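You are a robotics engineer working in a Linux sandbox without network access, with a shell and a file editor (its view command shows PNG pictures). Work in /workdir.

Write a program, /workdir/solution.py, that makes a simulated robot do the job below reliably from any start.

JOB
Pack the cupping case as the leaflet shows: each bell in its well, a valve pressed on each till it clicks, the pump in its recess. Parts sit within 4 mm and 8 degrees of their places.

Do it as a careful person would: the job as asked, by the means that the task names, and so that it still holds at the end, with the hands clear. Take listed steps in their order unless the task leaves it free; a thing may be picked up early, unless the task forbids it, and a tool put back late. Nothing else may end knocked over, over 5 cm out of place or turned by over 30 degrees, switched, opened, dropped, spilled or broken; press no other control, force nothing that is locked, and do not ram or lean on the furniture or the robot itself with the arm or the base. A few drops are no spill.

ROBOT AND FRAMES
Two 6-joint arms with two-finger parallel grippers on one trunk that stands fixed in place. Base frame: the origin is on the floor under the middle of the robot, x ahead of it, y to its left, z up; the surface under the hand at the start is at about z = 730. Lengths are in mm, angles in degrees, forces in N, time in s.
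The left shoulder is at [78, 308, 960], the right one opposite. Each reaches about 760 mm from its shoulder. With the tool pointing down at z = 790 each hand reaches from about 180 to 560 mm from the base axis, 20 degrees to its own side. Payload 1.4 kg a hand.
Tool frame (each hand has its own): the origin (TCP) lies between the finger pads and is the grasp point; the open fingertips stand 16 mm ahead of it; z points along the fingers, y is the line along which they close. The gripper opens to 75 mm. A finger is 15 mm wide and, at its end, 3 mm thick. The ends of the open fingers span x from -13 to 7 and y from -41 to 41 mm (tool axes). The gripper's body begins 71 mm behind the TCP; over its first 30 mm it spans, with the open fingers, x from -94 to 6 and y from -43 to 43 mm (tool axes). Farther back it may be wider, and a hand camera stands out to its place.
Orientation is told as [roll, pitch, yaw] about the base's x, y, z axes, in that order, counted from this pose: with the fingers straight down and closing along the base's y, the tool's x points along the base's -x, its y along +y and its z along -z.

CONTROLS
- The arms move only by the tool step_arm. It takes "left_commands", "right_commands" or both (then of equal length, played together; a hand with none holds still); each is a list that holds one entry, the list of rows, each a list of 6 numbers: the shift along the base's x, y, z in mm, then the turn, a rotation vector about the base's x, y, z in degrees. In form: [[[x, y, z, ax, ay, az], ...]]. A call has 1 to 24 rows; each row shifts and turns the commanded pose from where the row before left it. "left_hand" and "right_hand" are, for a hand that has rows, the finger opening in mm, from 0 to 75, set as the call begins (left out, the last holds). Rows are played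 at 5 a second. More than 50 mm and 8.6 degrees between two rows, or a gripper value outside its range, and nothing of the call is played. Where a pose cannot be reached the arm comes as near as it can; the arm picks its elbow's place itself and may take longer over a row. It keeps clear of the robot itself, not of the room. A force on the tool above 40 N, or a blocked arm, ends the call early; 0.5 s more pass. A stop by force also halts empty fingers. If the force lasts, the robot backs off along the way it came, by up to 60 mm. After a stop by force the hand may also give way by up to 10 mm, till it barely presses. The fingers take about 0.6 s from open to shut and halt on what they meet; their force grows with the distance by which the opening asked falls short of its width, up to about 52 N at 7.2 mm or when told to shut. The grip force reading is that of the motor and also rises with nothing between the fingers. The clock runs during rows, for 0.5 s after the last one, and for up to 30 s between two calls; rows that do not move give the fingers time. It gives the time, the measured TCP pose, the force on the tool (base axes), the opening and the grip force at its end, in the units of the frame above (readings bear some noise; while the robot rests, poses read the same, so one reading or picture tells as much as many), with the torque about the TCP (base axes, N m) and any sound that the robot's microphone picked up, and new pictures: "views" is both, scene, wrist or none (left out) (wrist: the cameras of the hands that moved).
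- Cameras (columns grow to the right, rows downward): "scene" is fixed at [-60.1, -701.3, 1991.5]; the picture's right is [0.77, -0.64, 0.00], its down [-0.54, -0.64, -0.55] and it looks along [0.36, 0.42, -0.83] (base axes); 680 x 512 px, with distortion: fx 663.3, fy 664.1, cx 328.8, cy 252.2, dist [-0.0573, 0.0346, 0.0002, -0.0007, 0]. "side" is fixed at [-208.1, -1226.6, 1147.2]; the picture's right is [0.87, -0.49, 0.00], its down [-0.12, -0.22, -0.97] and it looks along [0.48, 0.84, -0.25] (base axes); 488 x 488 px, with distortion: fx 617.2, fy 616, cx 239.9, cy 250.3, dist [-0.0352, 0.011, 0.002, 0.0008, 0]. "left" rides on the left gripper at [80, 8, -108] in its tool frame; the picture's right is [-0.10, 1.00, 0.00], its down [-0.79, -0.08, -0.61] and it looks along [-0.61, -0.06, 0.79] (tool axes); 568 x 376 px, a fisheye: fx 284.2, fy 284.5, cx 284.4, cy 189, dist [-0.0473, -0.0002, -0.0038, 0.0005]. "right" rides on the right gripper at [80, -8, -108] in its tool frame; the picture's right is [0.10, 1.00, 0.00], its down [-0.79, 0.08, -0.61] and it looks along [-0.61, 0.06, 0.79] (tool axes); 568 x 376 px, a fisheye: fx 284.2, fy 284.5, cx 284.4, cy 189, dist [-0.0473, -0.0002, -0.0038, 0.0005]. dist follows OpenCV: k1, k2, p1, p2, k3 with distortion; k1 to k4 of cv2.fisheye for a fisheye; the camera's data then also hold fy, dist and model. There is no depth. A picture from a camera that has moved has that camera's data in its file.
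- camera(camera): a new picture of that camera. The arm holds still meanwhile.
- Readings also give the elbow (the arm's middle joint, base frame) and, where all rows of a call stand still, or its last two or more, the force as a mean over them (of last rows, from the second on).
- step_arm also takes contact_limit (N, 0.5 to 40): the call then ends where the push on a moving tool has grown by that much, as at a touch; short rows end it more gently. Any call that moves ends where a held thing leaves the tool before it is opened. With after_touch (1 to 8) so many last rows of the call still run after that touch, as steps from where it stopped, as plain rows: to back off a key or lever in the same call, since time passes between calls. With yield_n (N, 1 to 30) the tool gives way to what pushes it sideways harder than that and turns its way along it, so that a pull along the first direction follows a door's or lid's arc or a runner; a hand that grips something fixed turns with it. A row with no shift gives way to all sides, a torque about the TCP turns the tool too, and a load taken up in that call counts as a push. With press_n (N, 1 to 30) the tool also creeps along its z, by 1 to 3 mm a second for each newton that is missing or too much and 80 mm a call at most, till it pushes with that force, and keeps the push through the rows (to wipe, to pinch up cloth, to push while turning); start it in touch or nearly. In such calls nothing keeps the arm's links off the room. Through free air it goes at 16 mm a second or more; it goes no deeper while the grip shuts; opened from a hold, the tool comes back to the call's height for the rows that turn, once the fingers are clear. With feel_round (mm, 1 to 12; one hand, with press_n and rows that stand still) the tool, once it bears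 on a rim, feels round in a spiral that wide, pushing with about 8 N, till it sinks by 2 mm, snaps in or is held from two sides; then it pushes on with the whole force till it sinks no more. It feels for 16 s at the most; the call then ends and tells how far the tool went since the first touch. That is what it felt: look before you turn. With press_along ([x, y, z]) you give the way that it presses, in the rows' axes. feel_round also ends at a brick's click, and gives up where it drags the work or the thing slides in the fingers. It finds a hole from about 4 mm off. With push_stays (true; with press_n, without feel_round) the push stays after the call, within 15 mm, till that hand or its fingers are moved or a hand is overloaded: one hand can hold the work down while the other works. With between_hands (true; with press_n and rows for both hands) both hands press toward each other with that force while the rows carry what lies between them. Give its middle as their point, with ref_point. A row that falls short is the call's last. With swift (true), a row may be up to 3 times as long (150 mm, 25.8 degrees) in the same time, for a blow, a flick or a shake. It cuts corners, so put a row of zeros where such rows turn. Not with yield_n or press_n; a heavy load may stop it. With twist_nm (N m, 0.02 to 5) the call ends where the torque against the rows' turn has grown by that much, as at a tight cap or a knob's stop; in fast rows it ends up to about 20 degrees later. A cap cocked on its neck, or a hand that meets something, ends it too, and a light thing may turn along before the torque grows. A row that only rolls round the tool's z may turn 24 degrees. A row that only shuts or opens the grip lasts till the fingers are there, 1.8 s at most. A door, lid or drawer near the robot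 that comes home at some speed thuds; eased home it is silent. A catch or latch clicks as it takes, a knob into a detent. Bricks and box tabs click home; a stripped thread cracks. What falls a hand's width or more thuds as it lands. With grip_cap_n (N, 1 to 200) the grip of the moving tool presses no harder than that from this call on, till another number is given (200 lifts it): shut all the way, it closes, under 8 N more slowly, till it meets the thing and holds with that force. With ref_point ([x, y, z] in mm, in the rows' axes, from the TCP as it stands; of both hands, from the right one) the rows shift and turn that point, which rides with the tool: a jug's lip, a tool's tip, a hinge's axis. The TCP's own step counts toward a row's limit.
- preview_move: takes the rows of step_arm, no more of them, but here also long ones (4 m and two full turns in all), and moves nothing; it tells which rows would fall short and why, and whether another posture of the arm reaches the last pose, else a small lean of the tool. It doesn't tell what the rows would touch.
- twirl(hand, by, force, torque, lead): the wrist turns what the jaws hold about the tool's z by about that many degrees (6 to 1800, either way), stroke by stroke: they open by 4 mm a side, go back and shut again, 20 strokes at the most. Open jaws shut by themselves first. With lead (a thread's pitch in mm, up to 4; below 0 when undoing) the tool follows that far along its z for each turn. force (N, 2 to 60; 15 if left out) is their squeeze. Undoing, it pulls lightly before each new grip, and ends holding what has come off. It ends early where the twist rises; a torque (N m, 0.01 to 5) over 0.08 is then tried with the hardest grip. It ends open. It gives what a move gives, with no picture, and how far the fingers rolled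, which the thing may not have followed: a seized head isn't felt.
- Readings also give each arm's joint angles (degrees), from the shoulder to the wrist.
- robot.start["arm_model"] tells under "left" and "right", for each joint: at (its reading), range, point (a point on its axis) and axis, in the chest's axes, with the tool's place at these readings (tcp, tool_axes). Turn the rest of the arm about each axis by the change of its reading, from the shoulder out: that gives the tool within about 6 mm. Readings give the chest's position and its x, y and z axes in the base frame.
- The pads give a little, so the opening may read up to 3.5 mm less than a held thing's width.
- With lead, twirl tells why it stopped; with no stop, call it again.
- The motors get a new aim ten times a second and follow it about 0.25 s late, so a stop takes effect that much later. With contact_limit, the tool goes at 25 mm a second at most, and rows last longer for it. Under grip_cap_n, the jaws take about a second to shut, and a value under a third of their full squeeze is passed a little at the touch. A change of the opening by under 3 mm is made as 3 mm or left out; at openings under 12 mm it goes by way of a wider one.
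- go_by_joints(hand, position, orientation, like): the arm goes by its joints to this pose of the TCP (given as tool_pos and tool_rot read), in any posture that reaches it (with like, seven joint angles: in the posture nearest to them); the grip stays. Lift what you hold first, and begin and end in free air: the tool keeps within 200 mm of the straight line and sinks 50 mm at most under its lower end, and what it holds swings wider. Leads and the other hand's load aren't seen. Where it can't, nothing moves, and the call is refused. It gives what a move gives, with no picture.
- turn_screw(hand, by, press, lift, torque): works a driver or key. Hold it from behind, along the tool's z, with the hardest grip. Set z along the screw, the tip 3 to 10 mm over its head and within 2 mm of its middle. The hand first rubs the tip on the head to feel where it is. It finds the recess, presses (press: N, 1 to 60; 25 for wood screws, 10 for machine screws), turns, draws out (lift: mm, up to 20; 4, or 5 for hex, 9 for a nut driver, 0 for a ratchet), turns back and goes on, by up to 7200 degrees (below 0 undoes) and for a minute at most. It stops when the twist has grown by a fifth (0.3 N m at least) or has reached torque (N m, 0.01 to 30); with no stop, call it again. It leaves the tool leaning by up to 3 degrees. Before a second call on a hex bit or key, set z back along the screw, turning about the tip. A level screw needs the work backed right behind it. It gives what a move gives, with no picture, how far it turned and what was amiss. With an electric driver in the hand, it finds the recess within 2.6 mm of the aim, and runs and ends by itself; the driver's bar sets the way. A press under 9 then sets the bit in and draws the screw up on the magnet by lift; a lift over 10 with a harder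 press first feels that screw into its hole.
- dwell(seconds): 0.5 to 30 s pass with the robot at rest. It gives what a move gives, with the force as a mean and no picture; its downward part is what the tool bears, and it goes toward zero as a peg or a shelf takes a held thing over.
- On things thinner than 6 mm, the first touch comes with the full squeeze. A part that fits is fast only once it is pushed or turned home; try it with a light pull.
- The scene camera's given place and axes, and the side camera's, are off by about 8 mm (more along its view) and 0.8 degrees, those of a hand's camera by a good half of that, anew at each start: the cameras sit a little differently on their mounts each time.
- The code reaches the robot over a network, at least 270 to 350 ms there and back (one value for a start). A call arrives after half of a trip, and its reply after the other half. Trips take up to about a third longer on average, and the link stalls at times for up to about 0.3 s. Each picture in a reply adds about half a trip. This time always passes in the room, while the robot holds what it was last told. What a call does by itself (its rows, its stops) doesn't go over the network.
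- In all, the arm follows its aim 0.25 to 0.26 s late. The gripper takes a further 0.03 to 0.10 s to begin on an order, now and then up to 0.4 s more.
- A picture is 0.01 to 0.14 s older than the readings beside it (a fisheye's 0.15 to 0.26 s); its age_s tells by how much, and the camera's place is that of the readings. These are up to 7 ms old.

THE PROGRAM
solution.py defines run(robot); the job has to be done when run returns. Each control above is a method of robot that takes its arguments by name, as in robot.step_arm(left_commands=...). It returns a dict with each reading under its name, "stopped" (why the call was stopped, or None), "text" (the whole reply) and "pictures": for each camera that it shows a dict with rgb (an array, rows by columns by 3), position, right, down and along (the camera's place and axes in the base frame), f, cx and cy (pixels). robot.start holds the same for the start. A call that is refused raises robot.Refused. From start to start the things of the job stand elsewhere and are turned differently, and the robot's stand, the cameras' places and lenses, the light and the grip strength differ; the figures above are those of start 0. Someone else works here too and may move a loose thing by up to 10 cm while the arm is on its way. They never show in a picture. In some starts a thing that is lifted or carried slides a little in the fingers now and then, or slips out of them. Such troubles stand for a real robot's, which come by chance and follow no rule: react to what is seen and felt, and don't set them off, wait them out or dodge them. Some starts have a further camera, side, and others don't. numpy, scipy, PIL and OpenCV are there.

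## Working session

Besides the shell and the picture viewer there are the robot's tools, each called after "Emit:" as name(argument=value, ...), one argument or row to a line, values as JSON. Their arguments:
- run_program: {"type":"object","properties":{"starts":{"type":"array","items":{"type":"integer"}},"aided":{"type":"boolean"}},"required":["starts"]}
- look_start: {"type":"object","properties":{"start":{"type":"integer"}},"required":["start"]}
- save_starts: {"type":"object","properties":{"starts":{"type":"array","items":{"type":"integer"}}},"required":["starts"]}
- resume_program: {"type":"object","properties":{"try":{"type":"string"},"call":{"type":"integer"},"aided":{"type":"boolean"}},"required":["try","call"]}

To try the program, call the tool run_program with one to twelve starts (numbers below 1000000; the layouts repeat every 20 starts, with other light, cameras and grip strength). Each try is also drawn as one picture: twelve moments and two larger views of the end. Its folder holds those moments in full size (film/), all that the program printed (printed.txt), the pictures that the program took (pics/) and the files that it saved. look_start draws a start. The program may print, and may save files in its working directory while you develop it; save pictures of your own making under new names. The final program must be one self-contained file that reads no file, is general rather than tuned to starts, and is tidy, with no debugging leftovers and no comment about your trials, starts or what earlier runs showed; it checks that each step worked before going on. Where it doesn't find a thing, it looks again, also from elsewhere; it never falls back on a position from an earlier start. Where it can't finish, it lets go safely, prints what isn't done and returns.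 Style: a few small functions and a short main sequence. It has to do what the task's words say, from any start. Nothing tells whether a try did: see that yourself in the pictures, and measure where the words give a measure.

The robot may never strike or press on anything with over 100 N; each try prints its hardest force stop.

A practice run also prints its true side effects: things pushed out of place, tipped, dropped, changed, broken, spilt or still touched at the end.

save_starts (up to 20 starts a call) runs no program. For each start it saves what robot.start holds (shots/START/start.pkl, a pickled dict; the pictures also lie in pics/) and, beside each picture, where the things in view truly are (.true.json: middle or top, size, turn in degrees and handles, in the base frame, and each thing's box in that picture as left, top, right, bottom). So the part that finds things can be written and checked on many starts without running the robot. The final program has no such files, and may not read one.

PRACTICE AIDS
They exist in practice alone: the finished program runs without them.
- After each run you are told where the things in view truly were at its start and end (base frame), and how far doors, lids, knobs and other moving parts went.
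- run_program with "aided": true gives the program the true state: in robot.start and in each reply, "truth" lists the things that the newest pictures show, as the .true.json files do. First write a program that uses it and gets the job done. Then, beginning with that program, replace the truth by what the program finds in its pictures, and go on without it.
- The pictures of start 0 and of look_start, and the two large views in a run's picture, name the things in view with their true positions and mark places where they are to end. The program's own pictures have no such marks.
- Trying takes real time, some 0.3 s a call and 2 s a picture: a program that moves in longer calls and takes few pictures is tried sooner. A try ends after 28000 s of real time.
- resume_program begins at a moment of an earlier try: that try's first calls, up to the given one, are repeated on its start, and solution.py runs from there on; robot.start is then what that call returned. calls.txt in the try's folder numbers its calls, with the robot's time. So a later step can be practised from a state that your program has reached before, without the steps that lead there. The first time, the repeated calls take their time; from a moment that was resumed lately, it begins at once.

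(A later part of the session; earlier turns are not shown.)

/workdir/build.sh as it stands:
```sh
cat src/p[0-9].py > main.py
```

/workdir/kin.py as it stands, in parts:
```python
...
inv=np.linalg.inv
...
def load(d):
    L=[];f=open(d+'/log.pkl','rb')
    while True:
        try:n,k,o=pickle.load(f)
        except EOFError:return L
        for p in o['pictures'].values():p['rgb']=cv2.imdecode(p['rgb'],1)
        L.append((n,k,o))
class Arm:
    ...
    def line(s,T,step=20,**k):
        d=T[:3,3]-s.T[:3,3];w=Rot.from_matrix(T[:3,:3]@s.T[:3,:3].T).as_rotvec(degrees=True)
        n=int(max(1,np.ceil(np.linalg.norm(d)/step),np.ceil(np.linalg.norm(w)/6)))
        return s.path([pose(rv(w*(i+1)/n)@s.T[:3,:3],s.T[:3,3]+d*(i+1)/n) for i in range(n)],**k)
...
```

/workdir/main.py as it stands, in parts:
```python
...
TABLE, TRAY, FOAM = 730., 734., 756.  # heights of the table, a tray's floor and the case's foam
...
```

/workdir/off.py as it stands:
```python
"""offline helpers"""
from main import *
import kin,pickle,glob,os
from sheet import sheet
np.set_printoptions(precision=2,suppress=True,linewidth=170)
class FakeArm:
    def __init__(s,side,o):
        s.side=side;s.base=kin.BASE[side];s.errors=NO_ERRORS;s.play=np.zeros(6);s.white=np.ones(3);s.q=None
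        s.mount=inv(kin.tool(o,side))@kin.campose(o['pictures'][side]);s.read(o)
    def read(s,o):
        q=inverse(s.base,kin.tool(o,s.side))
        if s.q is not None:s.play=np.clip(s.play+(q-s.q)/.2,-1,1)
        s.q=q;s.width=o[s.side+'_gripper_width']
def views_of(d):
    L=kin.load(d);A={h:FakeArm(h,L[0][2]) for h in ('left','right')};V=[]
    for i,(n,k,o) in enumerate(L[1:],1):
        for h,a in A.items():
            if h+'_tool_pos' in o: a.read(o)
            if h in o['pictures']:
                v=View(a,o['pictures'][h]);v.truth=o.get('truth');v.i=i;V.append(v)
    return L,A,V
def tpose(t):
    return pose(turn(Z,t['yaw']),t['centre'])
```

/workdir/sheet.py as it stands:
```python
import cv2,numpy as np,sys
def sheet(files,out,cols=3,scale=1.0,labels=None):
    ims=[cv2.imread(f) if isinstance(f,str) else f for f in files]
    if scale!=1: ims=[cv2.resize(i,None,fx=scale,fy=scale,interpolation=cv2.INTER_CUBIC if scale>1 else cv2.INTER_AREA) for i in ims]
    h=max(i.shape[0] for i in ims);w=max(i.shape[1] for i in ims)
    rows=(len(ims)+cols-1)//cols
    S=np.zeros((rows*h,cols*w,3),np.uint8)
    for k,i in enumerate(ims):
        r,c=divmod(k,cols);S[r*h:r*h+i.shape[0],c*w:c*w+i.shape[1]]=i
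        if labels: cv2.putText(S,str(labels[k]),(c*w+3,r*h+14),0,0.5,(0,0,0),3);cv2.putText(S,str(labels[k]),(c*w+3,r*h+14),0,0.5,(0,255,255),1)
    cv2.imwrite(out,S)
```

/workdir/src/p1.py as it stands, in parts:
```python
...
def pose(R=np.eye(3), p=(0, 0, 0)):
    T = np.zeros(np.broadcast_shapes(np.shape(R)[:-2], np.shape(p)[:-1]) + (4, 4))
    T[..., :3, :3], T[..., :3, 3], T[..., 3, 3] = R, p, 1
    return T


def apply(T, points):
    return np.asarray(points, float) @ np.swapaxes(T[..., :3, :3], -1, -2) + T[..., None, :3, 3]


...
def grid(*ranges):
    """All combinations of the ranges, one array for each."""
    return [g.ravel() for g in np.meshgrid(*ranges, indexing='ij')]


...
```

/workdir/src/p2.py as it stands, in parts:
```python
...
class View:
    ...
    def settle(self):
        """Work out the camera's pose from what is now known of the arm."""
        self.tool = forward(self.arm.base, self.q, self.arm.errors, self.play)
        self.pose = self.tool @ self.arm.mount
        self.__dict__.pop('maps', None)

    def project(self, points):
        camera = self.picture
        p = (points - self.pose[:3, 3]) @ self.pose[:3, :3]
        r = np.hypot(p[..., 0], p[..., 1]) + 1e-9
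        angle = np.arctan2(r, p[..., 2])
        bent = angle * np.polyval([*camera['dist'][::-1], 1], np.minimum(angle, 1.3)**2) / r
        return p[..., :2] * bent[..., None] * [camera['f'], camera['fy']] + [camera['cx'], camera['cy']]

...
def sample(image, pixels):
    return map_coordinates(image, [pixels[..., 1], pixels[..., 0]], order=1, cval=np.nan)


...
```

View /workdir/v/b.png

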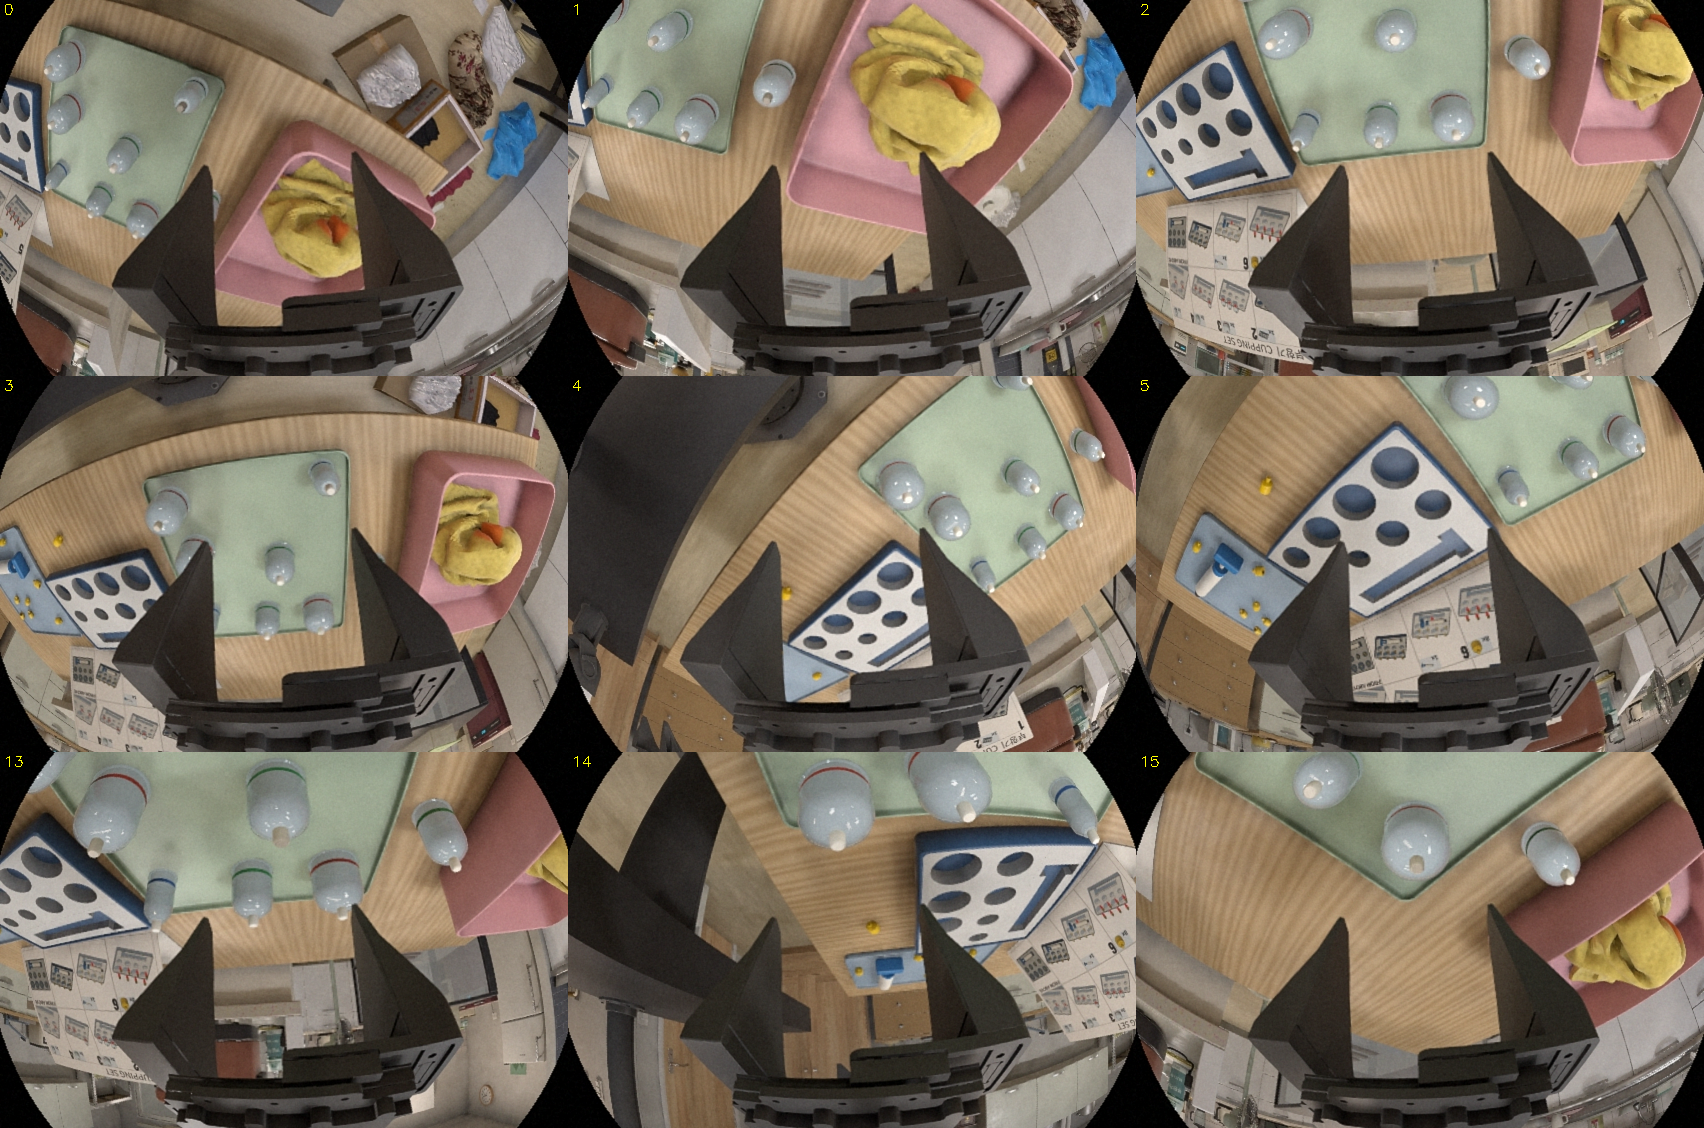

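View /workdir/v/a.png

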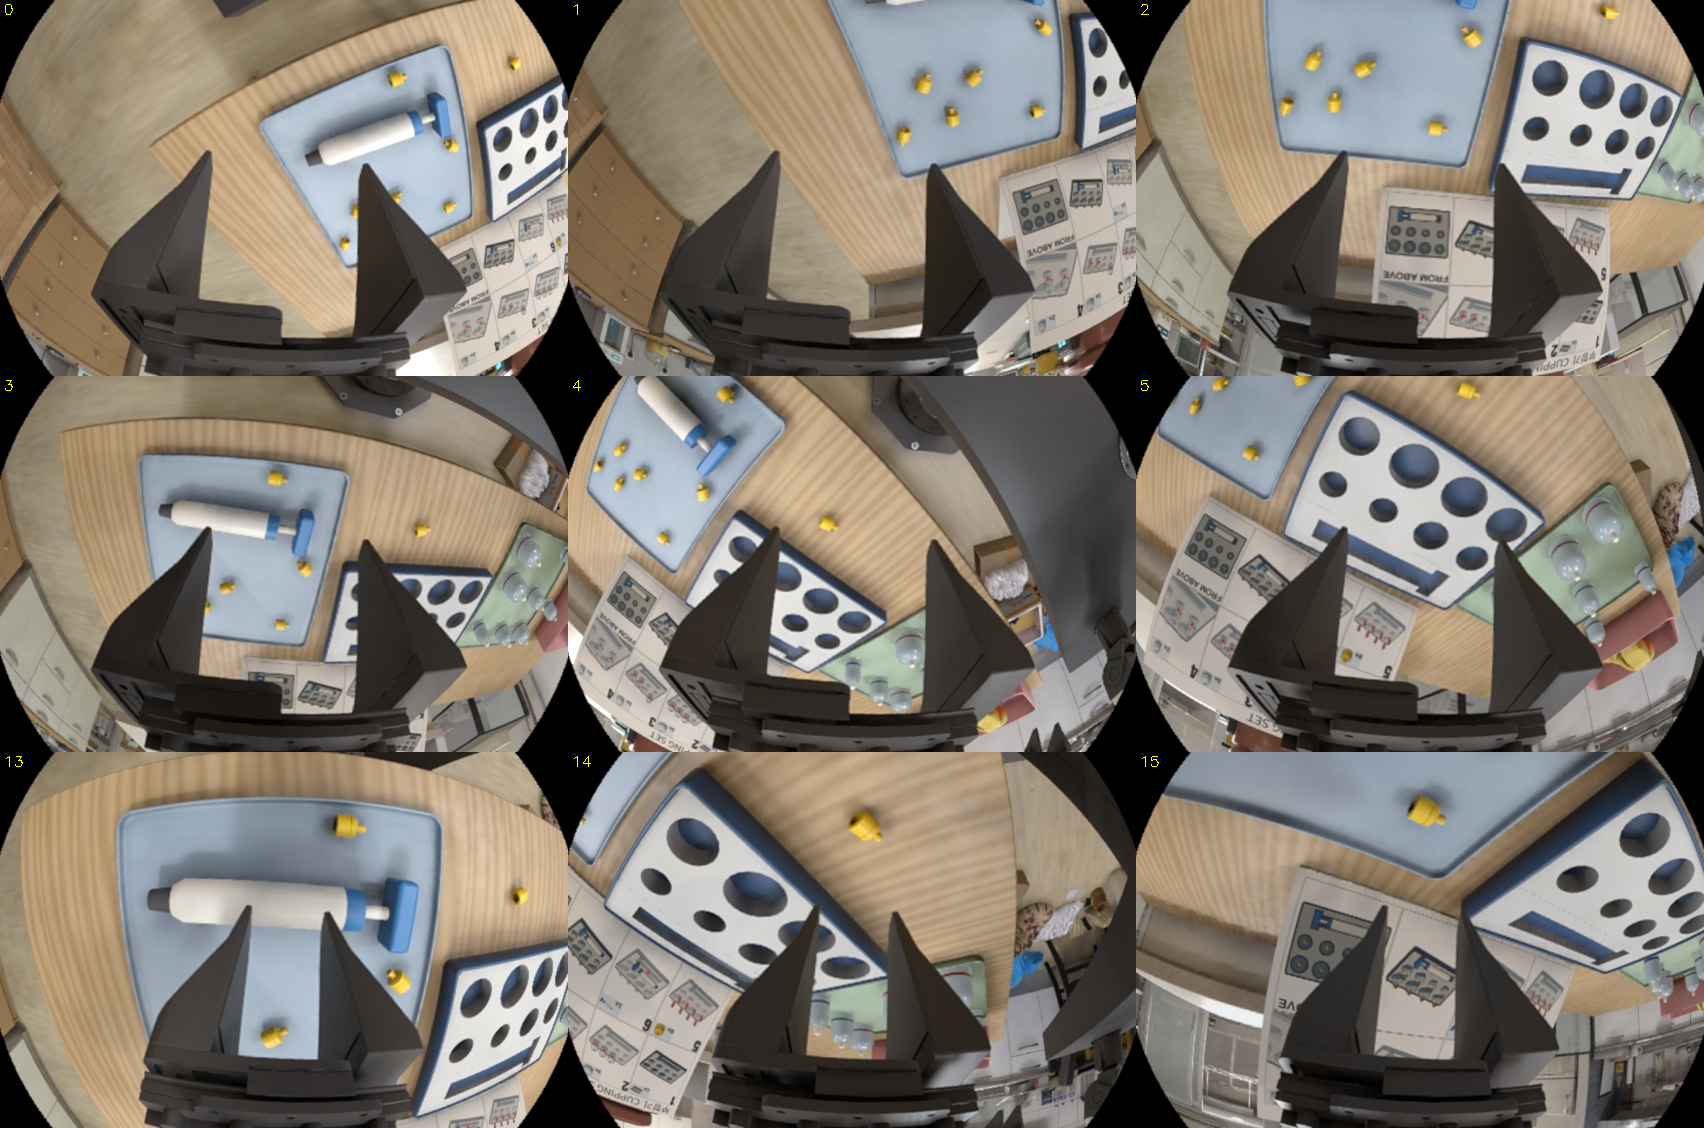

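View /workdir/start0/pics/000_scene.png

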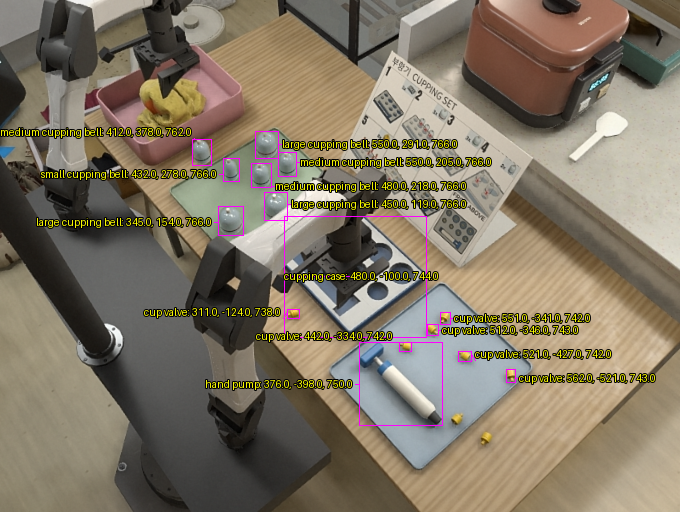

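```bash
cd /workdir && sed -i '/arm.mount = inv(found.pose) @ view.tool/d' src/p2.py && sh build.sh && cat >> off.py <<'E'
def calibrated(s):
    d='runs/006_start%d'%s
    L,A,V=views_of(d);C,K=pickle.load(open(d+'/cal.pkl','rb'))
    for h,a in A.items():a.mount,a.errors=C[h]
    for v in V:v.settle();v.__dict__.pop('clear',None)
    c=[t for t in L[0][2]['truth'] if t['name']=='cupping case'][0]
    Tc=tpose(c);Tc[2,3]=FOAM
    return L,A,V,K,K@inv(Tc)
def crop(v,p,r=45,k=4,pts=None,img=None):
    c=v.project(np.asarray(p,float));im=v.picture['rgb'][...,::-1] if img is None else img
    M=np.array([[k,0,(r-c[0])*k],[0,k,(r-c[1])*k]],float)
    o=cv2.warpAffine(im,M,(2*r*k,2*r*k),flags=cv2.INTER_CUBIC)
    if pts is not None:
        for u in v.project(pts):
            cv2.circle(o,tuple(np.int32((u*k+M[:,2])*16).tolist()),16,(0,0,255),-1,cv2.LINE_AA,4)
    return o
E
cat > s2.py <<'E'
from off import *
ims=[];lab=[]
for s in (2,8,13):
    L,A,V,K,G=calibrated(s)
    C=[]
    for v in V:
        for t in L[0][2]['truth']:
            if 'bell' in t['name']:
                p=apply(G,[t['centre']])[0];u=v.project(p);d=norm(p-v.pose[:3,3])
                if 50<u[0]<520 and 45<u[1]<150 and d<270: C.append((d,v,p,t))
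    C.sort(key=lambda c:c[0])
    for d,v,p,t in C[:4]:
        ims.append(crop(v,p,56,4));e=v.pose[:3,3]-p;lab.append('%s d%d el%d'%(t['name'][:5],d,np.degrees(np.arcsin(e[2]/d))))
sheet(ims,'v/a.png',4,labels=lab)
E
python s2.py
```

```text
(no output)
```

View /workdir/v/a.png

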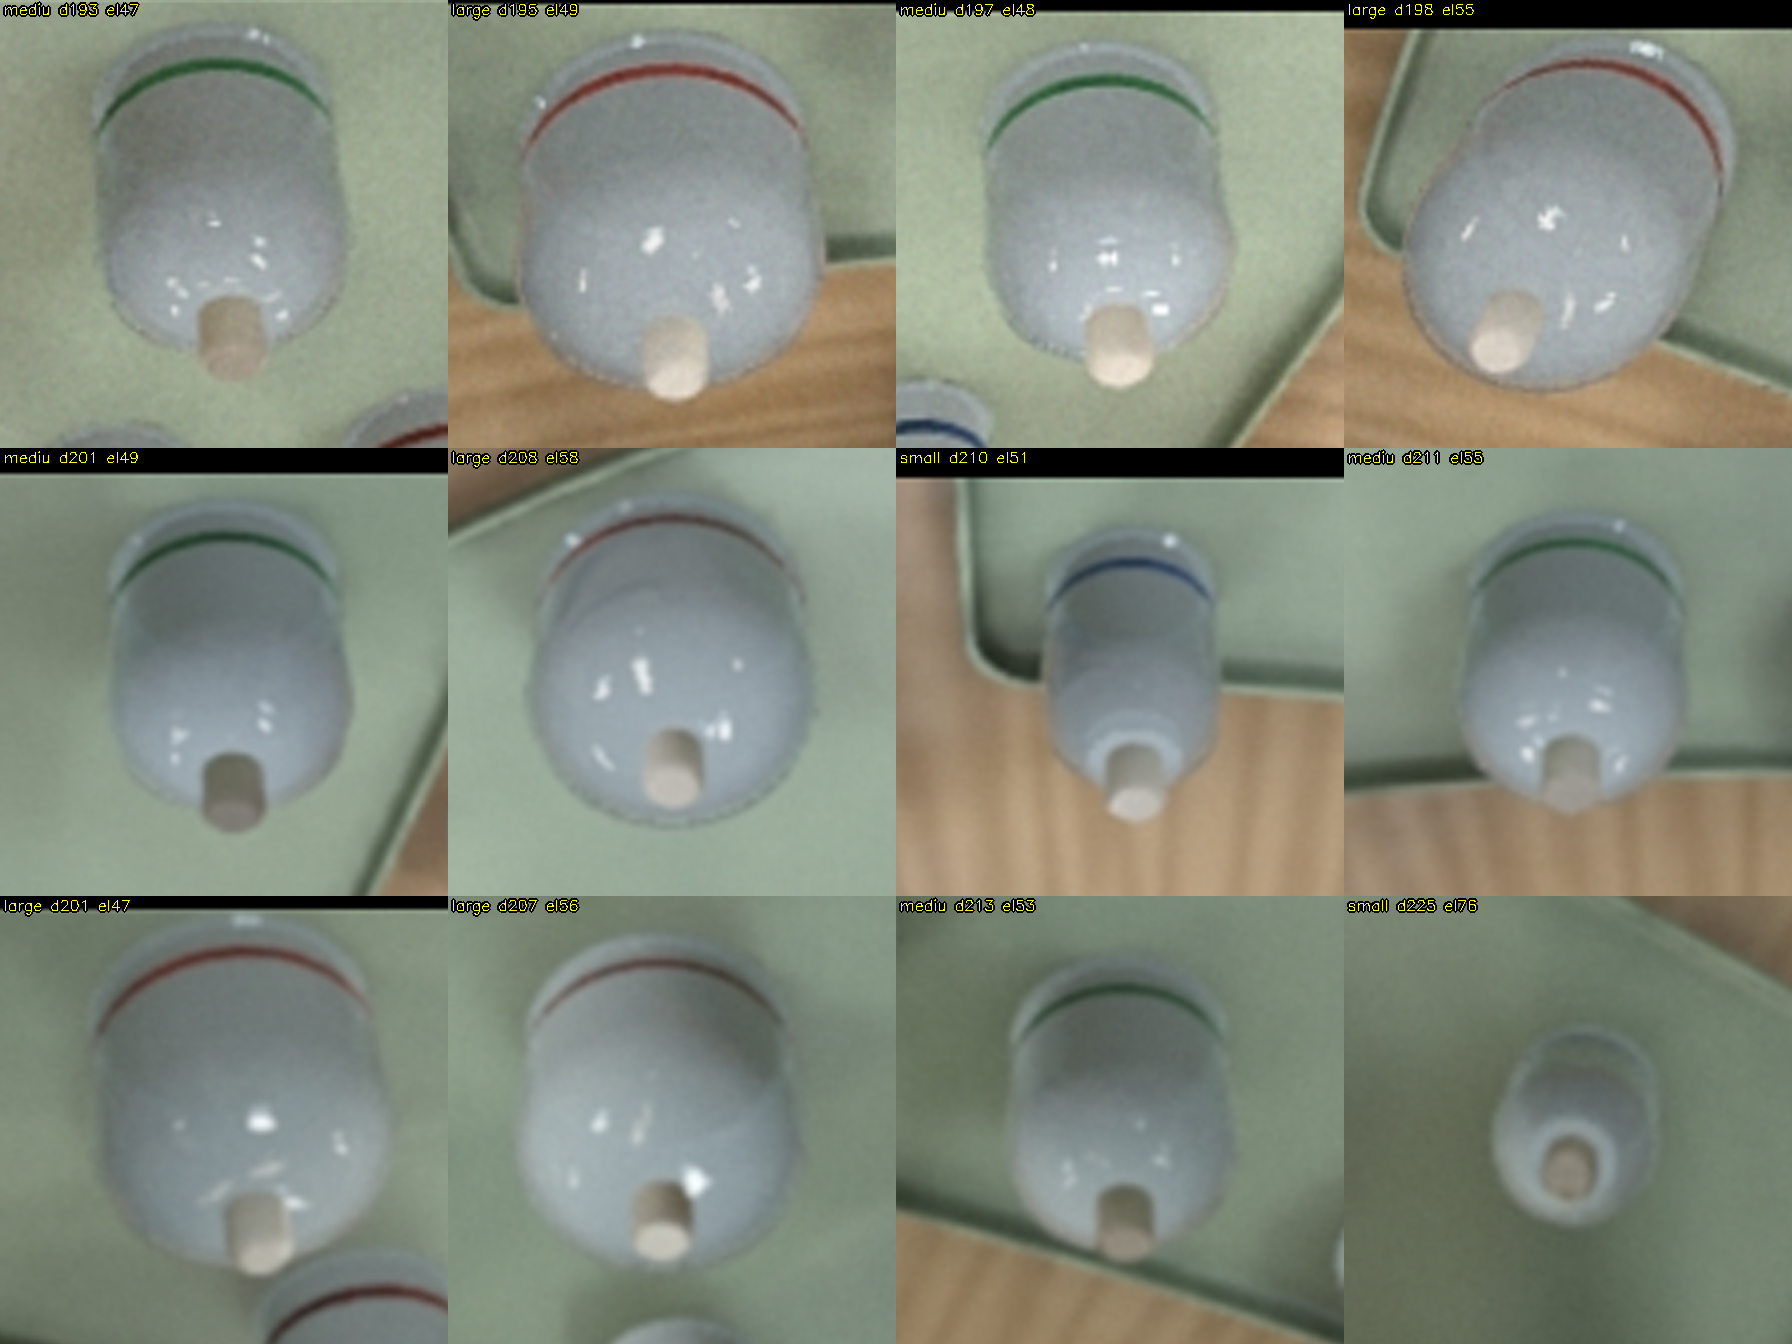

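```bash
cd /workdir && cat > s2.py <<'E'
from off import *
ims=[];lab=[];P=[]
for s in (2,8,13,17):
    L,A,V,K,G=calibrated(s)
    C=[];D=[]
    for v in V:
        for t in L[0][2]['truth']:
            p=apply(G,[t['centre']])[0];u=v.project(p);d=norm(p-v.pose[:3,3])
            if 'valve' in t['name']:
                if 50<u[0]<520 and 25<u[1]<130 and d<270: C.append((d,v,p,t))
            if 'pump' in t['name'] and 150<u[0]<420 and 45<u[1]<160: D.append((d,v,p,t))
    C.sort(key=lambda c:c[0]);D.sort(key=lambda c:c[0])
    for d,v,p,t in C[:4]:
        ims.append(crop(v,p,24,6));e=v.pose[:3,3]-p;lab.append('t%d d%d el%d'%(t['tilt'],d,np.degrees(np.arcsin(e[2]/d))))
    d,v,p,t=D[0];P.append(crop(v,p,150,3)[250:650])
sheet(ims,'v/a.png',6,labels=lab);sheet(P,'v/b.png',2)
E
python s2.py
```

```text
(no output)
```

View /workdir/v/a.png

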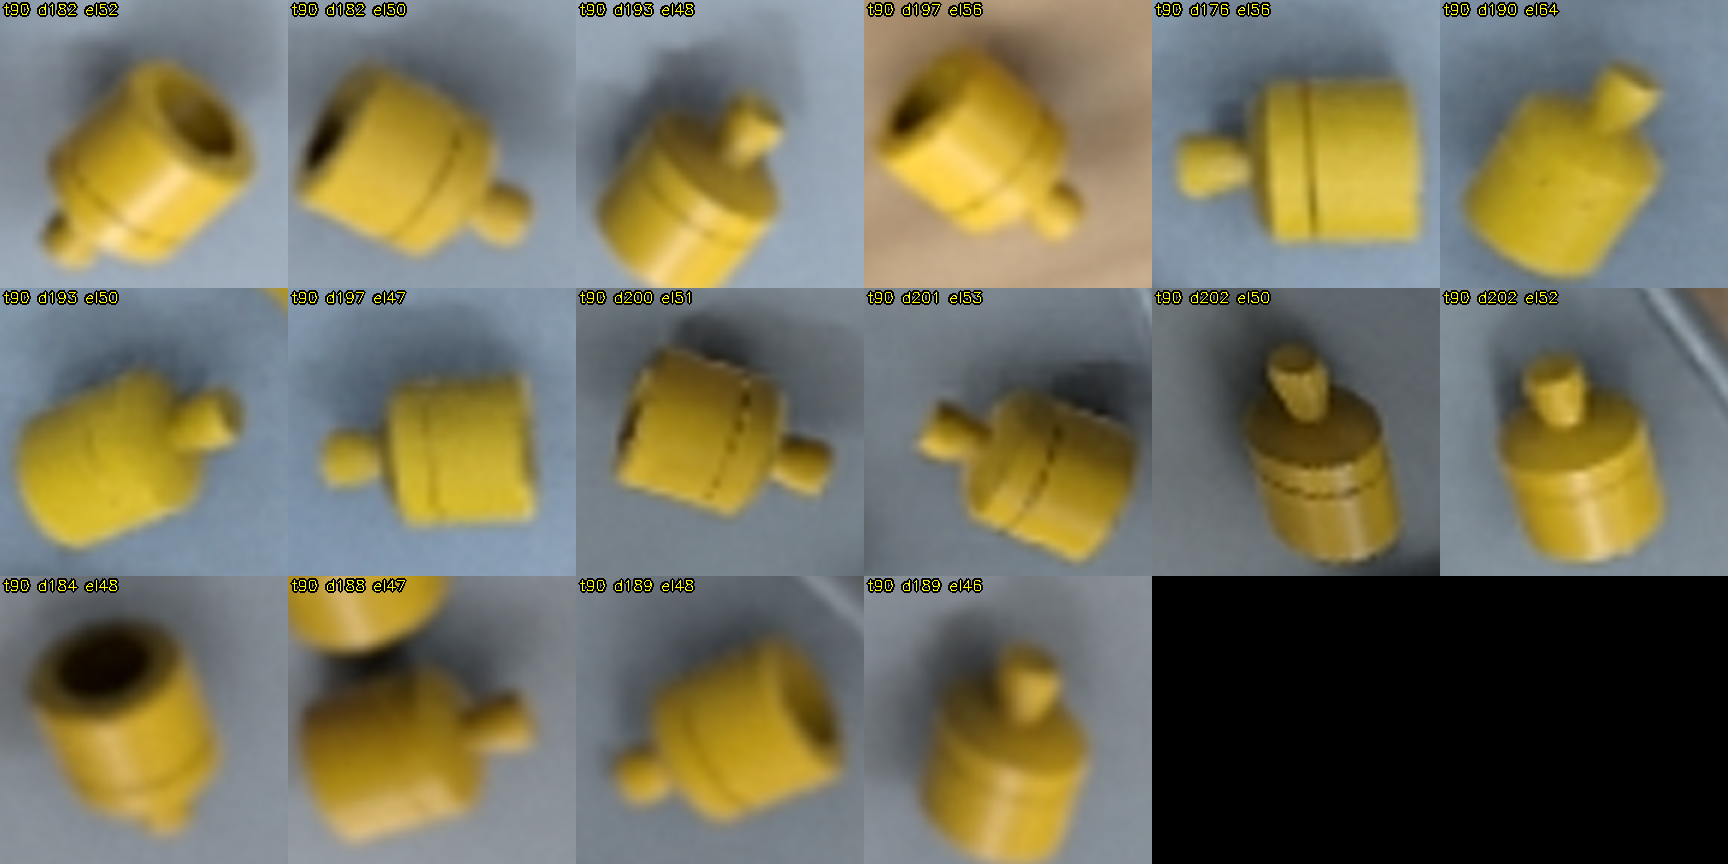

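View /workdir/v/b.png

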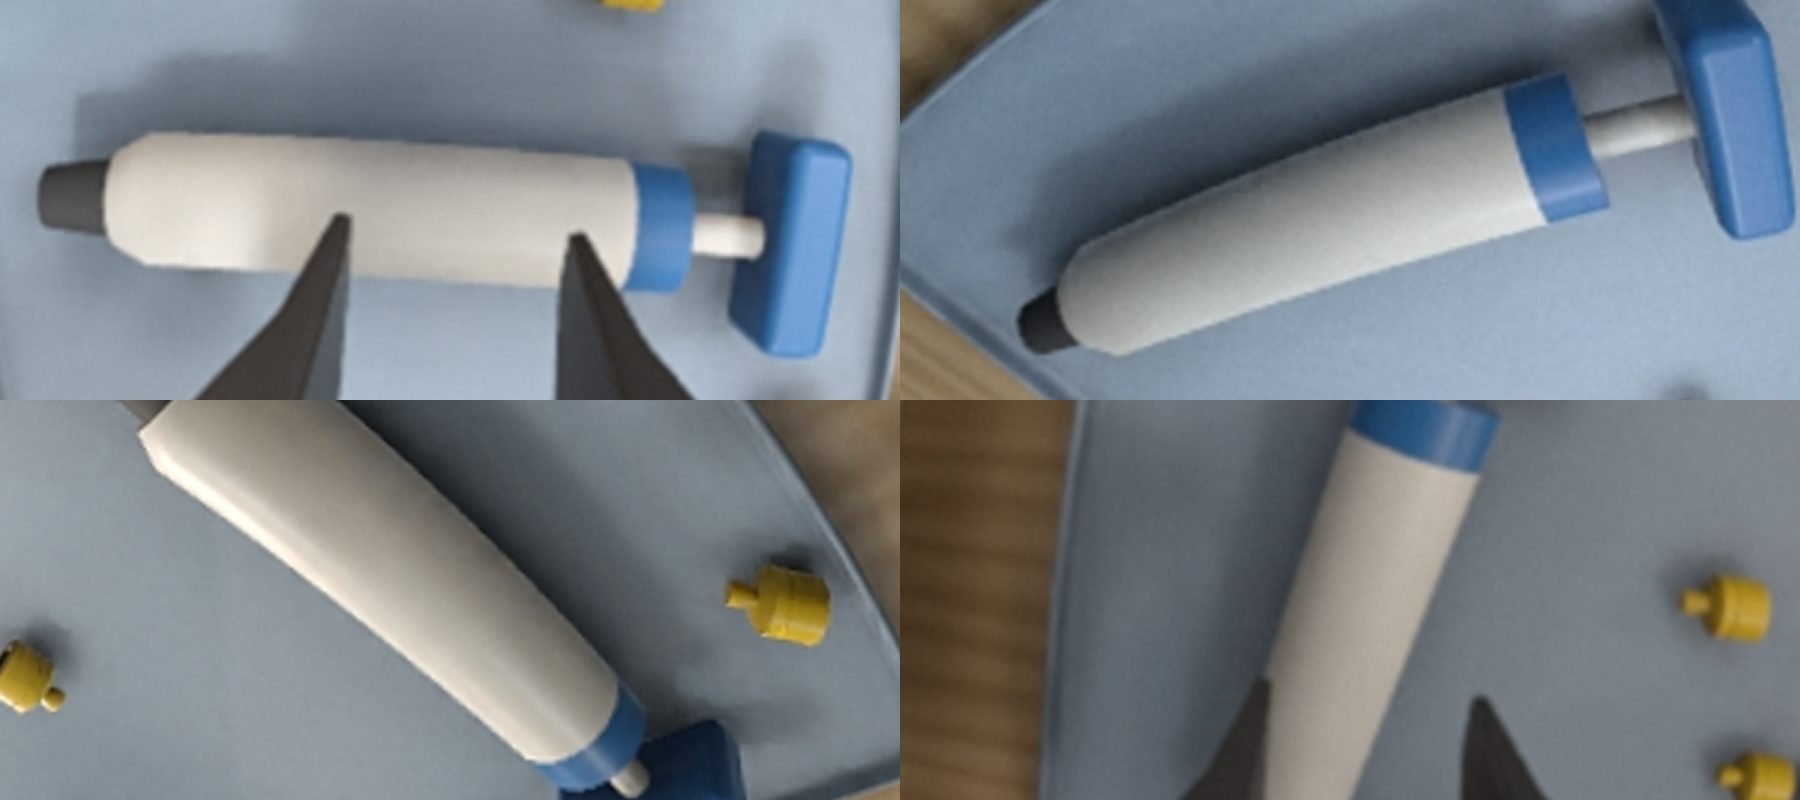

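```bash
cd /workdir && cat >> off.py <<'E'
def whiten(A,V,K):
    P=apply(K,np.c_[np.stack(grid([-70,0,70],[37,-36]),1),np.zeros(6)])
    for a in A.values():
        c=[]
        for v in V:
            if v.arm is a:
                u=v.project(P);ok=sample(np.float32(v.clear),u)>.99
                c+=list(np.stack([sample(np.float32(v.picture['rgb'][...,k]),u) for k in range(3)],1)[ok])
        c=np.array(c);c=c/c.mean(1,keepdims=True);a.white=np.median(c,0)
    for v in V:v.__dict__.pop('maps',None)
def top(v,z,cell=3):
    xs,ys=np.arange(780,100,-cell),np.arange(800,-700,-cell)
    g=np.stack(np.meshgrid(xs,ys,[z],indexing='ij'),-1)[:,:,0].astype(float)
    u=np.float32(v.project(g));im=np.float32(v.picture['rgb'])/np.float32(v.arm.white);im[~v.clear]=np.nan
    return cv2.remap(im,u[...,0],u[...,1],cv2.INTER_LINEAR,borderValue=(np.nan,)*3)
E
cat > s3.py <<'E'
from off import *
import warnings;warnings.simplefilter('ignore')
ims=[];H=[]
for s in (2,5,8,13,14,17):
    L,A,V,K,G=calibrated(s);whiten(A,V,K);print(s,[a.white for a in A.values()])
    sv=[v for h in A for v in [v for v in V if v.arm.side==h][:13]]
    T=np.nanmedian([top(v,732) for v in sv],0);ims.append(np.uint8(np.clip(np.nan_to_num(T),0,255))[...,::-1])
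    h=np.zeros((400,400,3));n=np.zeros((400,400))
    for v in sv:
        t=top(v,732)[50:200,60:440].reshape(-1,3);t=t[np.isfinite(t[:,0])];l=np.log(t+12)
        i=np.clip(np.int32(200-(l[:,2]-l[:,1])*200),0,399);j=np.clip(np.int32(200+(l[:,0]-l[:,1])*300),0,399)
        np.add.at(h,(i,j),t);np.add.at(n,(i,j),1)
    h=np.uint8(np.clip(h/np.maximum(n,1)[...,None]*np.clip(np.log(n+1)/6,0,1)[...,None]*1.3,0,255))[...,::-1].copy()
    for k in range(-8,9,2):
        cv2.line(h,(200+30*k,0),(200+30*k,6),(255,255,255));cv2.line(h,(0,200+20*k),(6,200+20*k),(255,255,255))
    cv2.circle(h,(200,200),2,(0,0,255),-1);H.append(h)
sheet(ims,'v/a.png',3);sheet(H,'v/b.png',3,1.3)
E
python s3.py
```

```text
2 [array([1.03, 1.  , 0.96], dtype=float32), array([1.01, 1.  , 0.99], dtype=float32)]
5 [array([1.03, 1.01, 0.97], dtype=float32), array([1.04, 1.01, 0.95], dtype=float32)]
8 [array([1., 1., 1.], dtype=float32), array([0.97, 1.  , 1.02], dtype=float32)]
13 [array([1.01, 1.01, 0.98], dtype=float32), array([1.02, 1.01, 0.97], dtype=float32)]
14 [array([0.99, 1.01, 1.  ], dtype=float32), array([1.02, 1.  , 0.98], dtype=float32)]
17 [array([0.99, 1.01, 1.  ], dtype=float32), array([1.04, 1.  , 0.96], dtype=float32)]
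```

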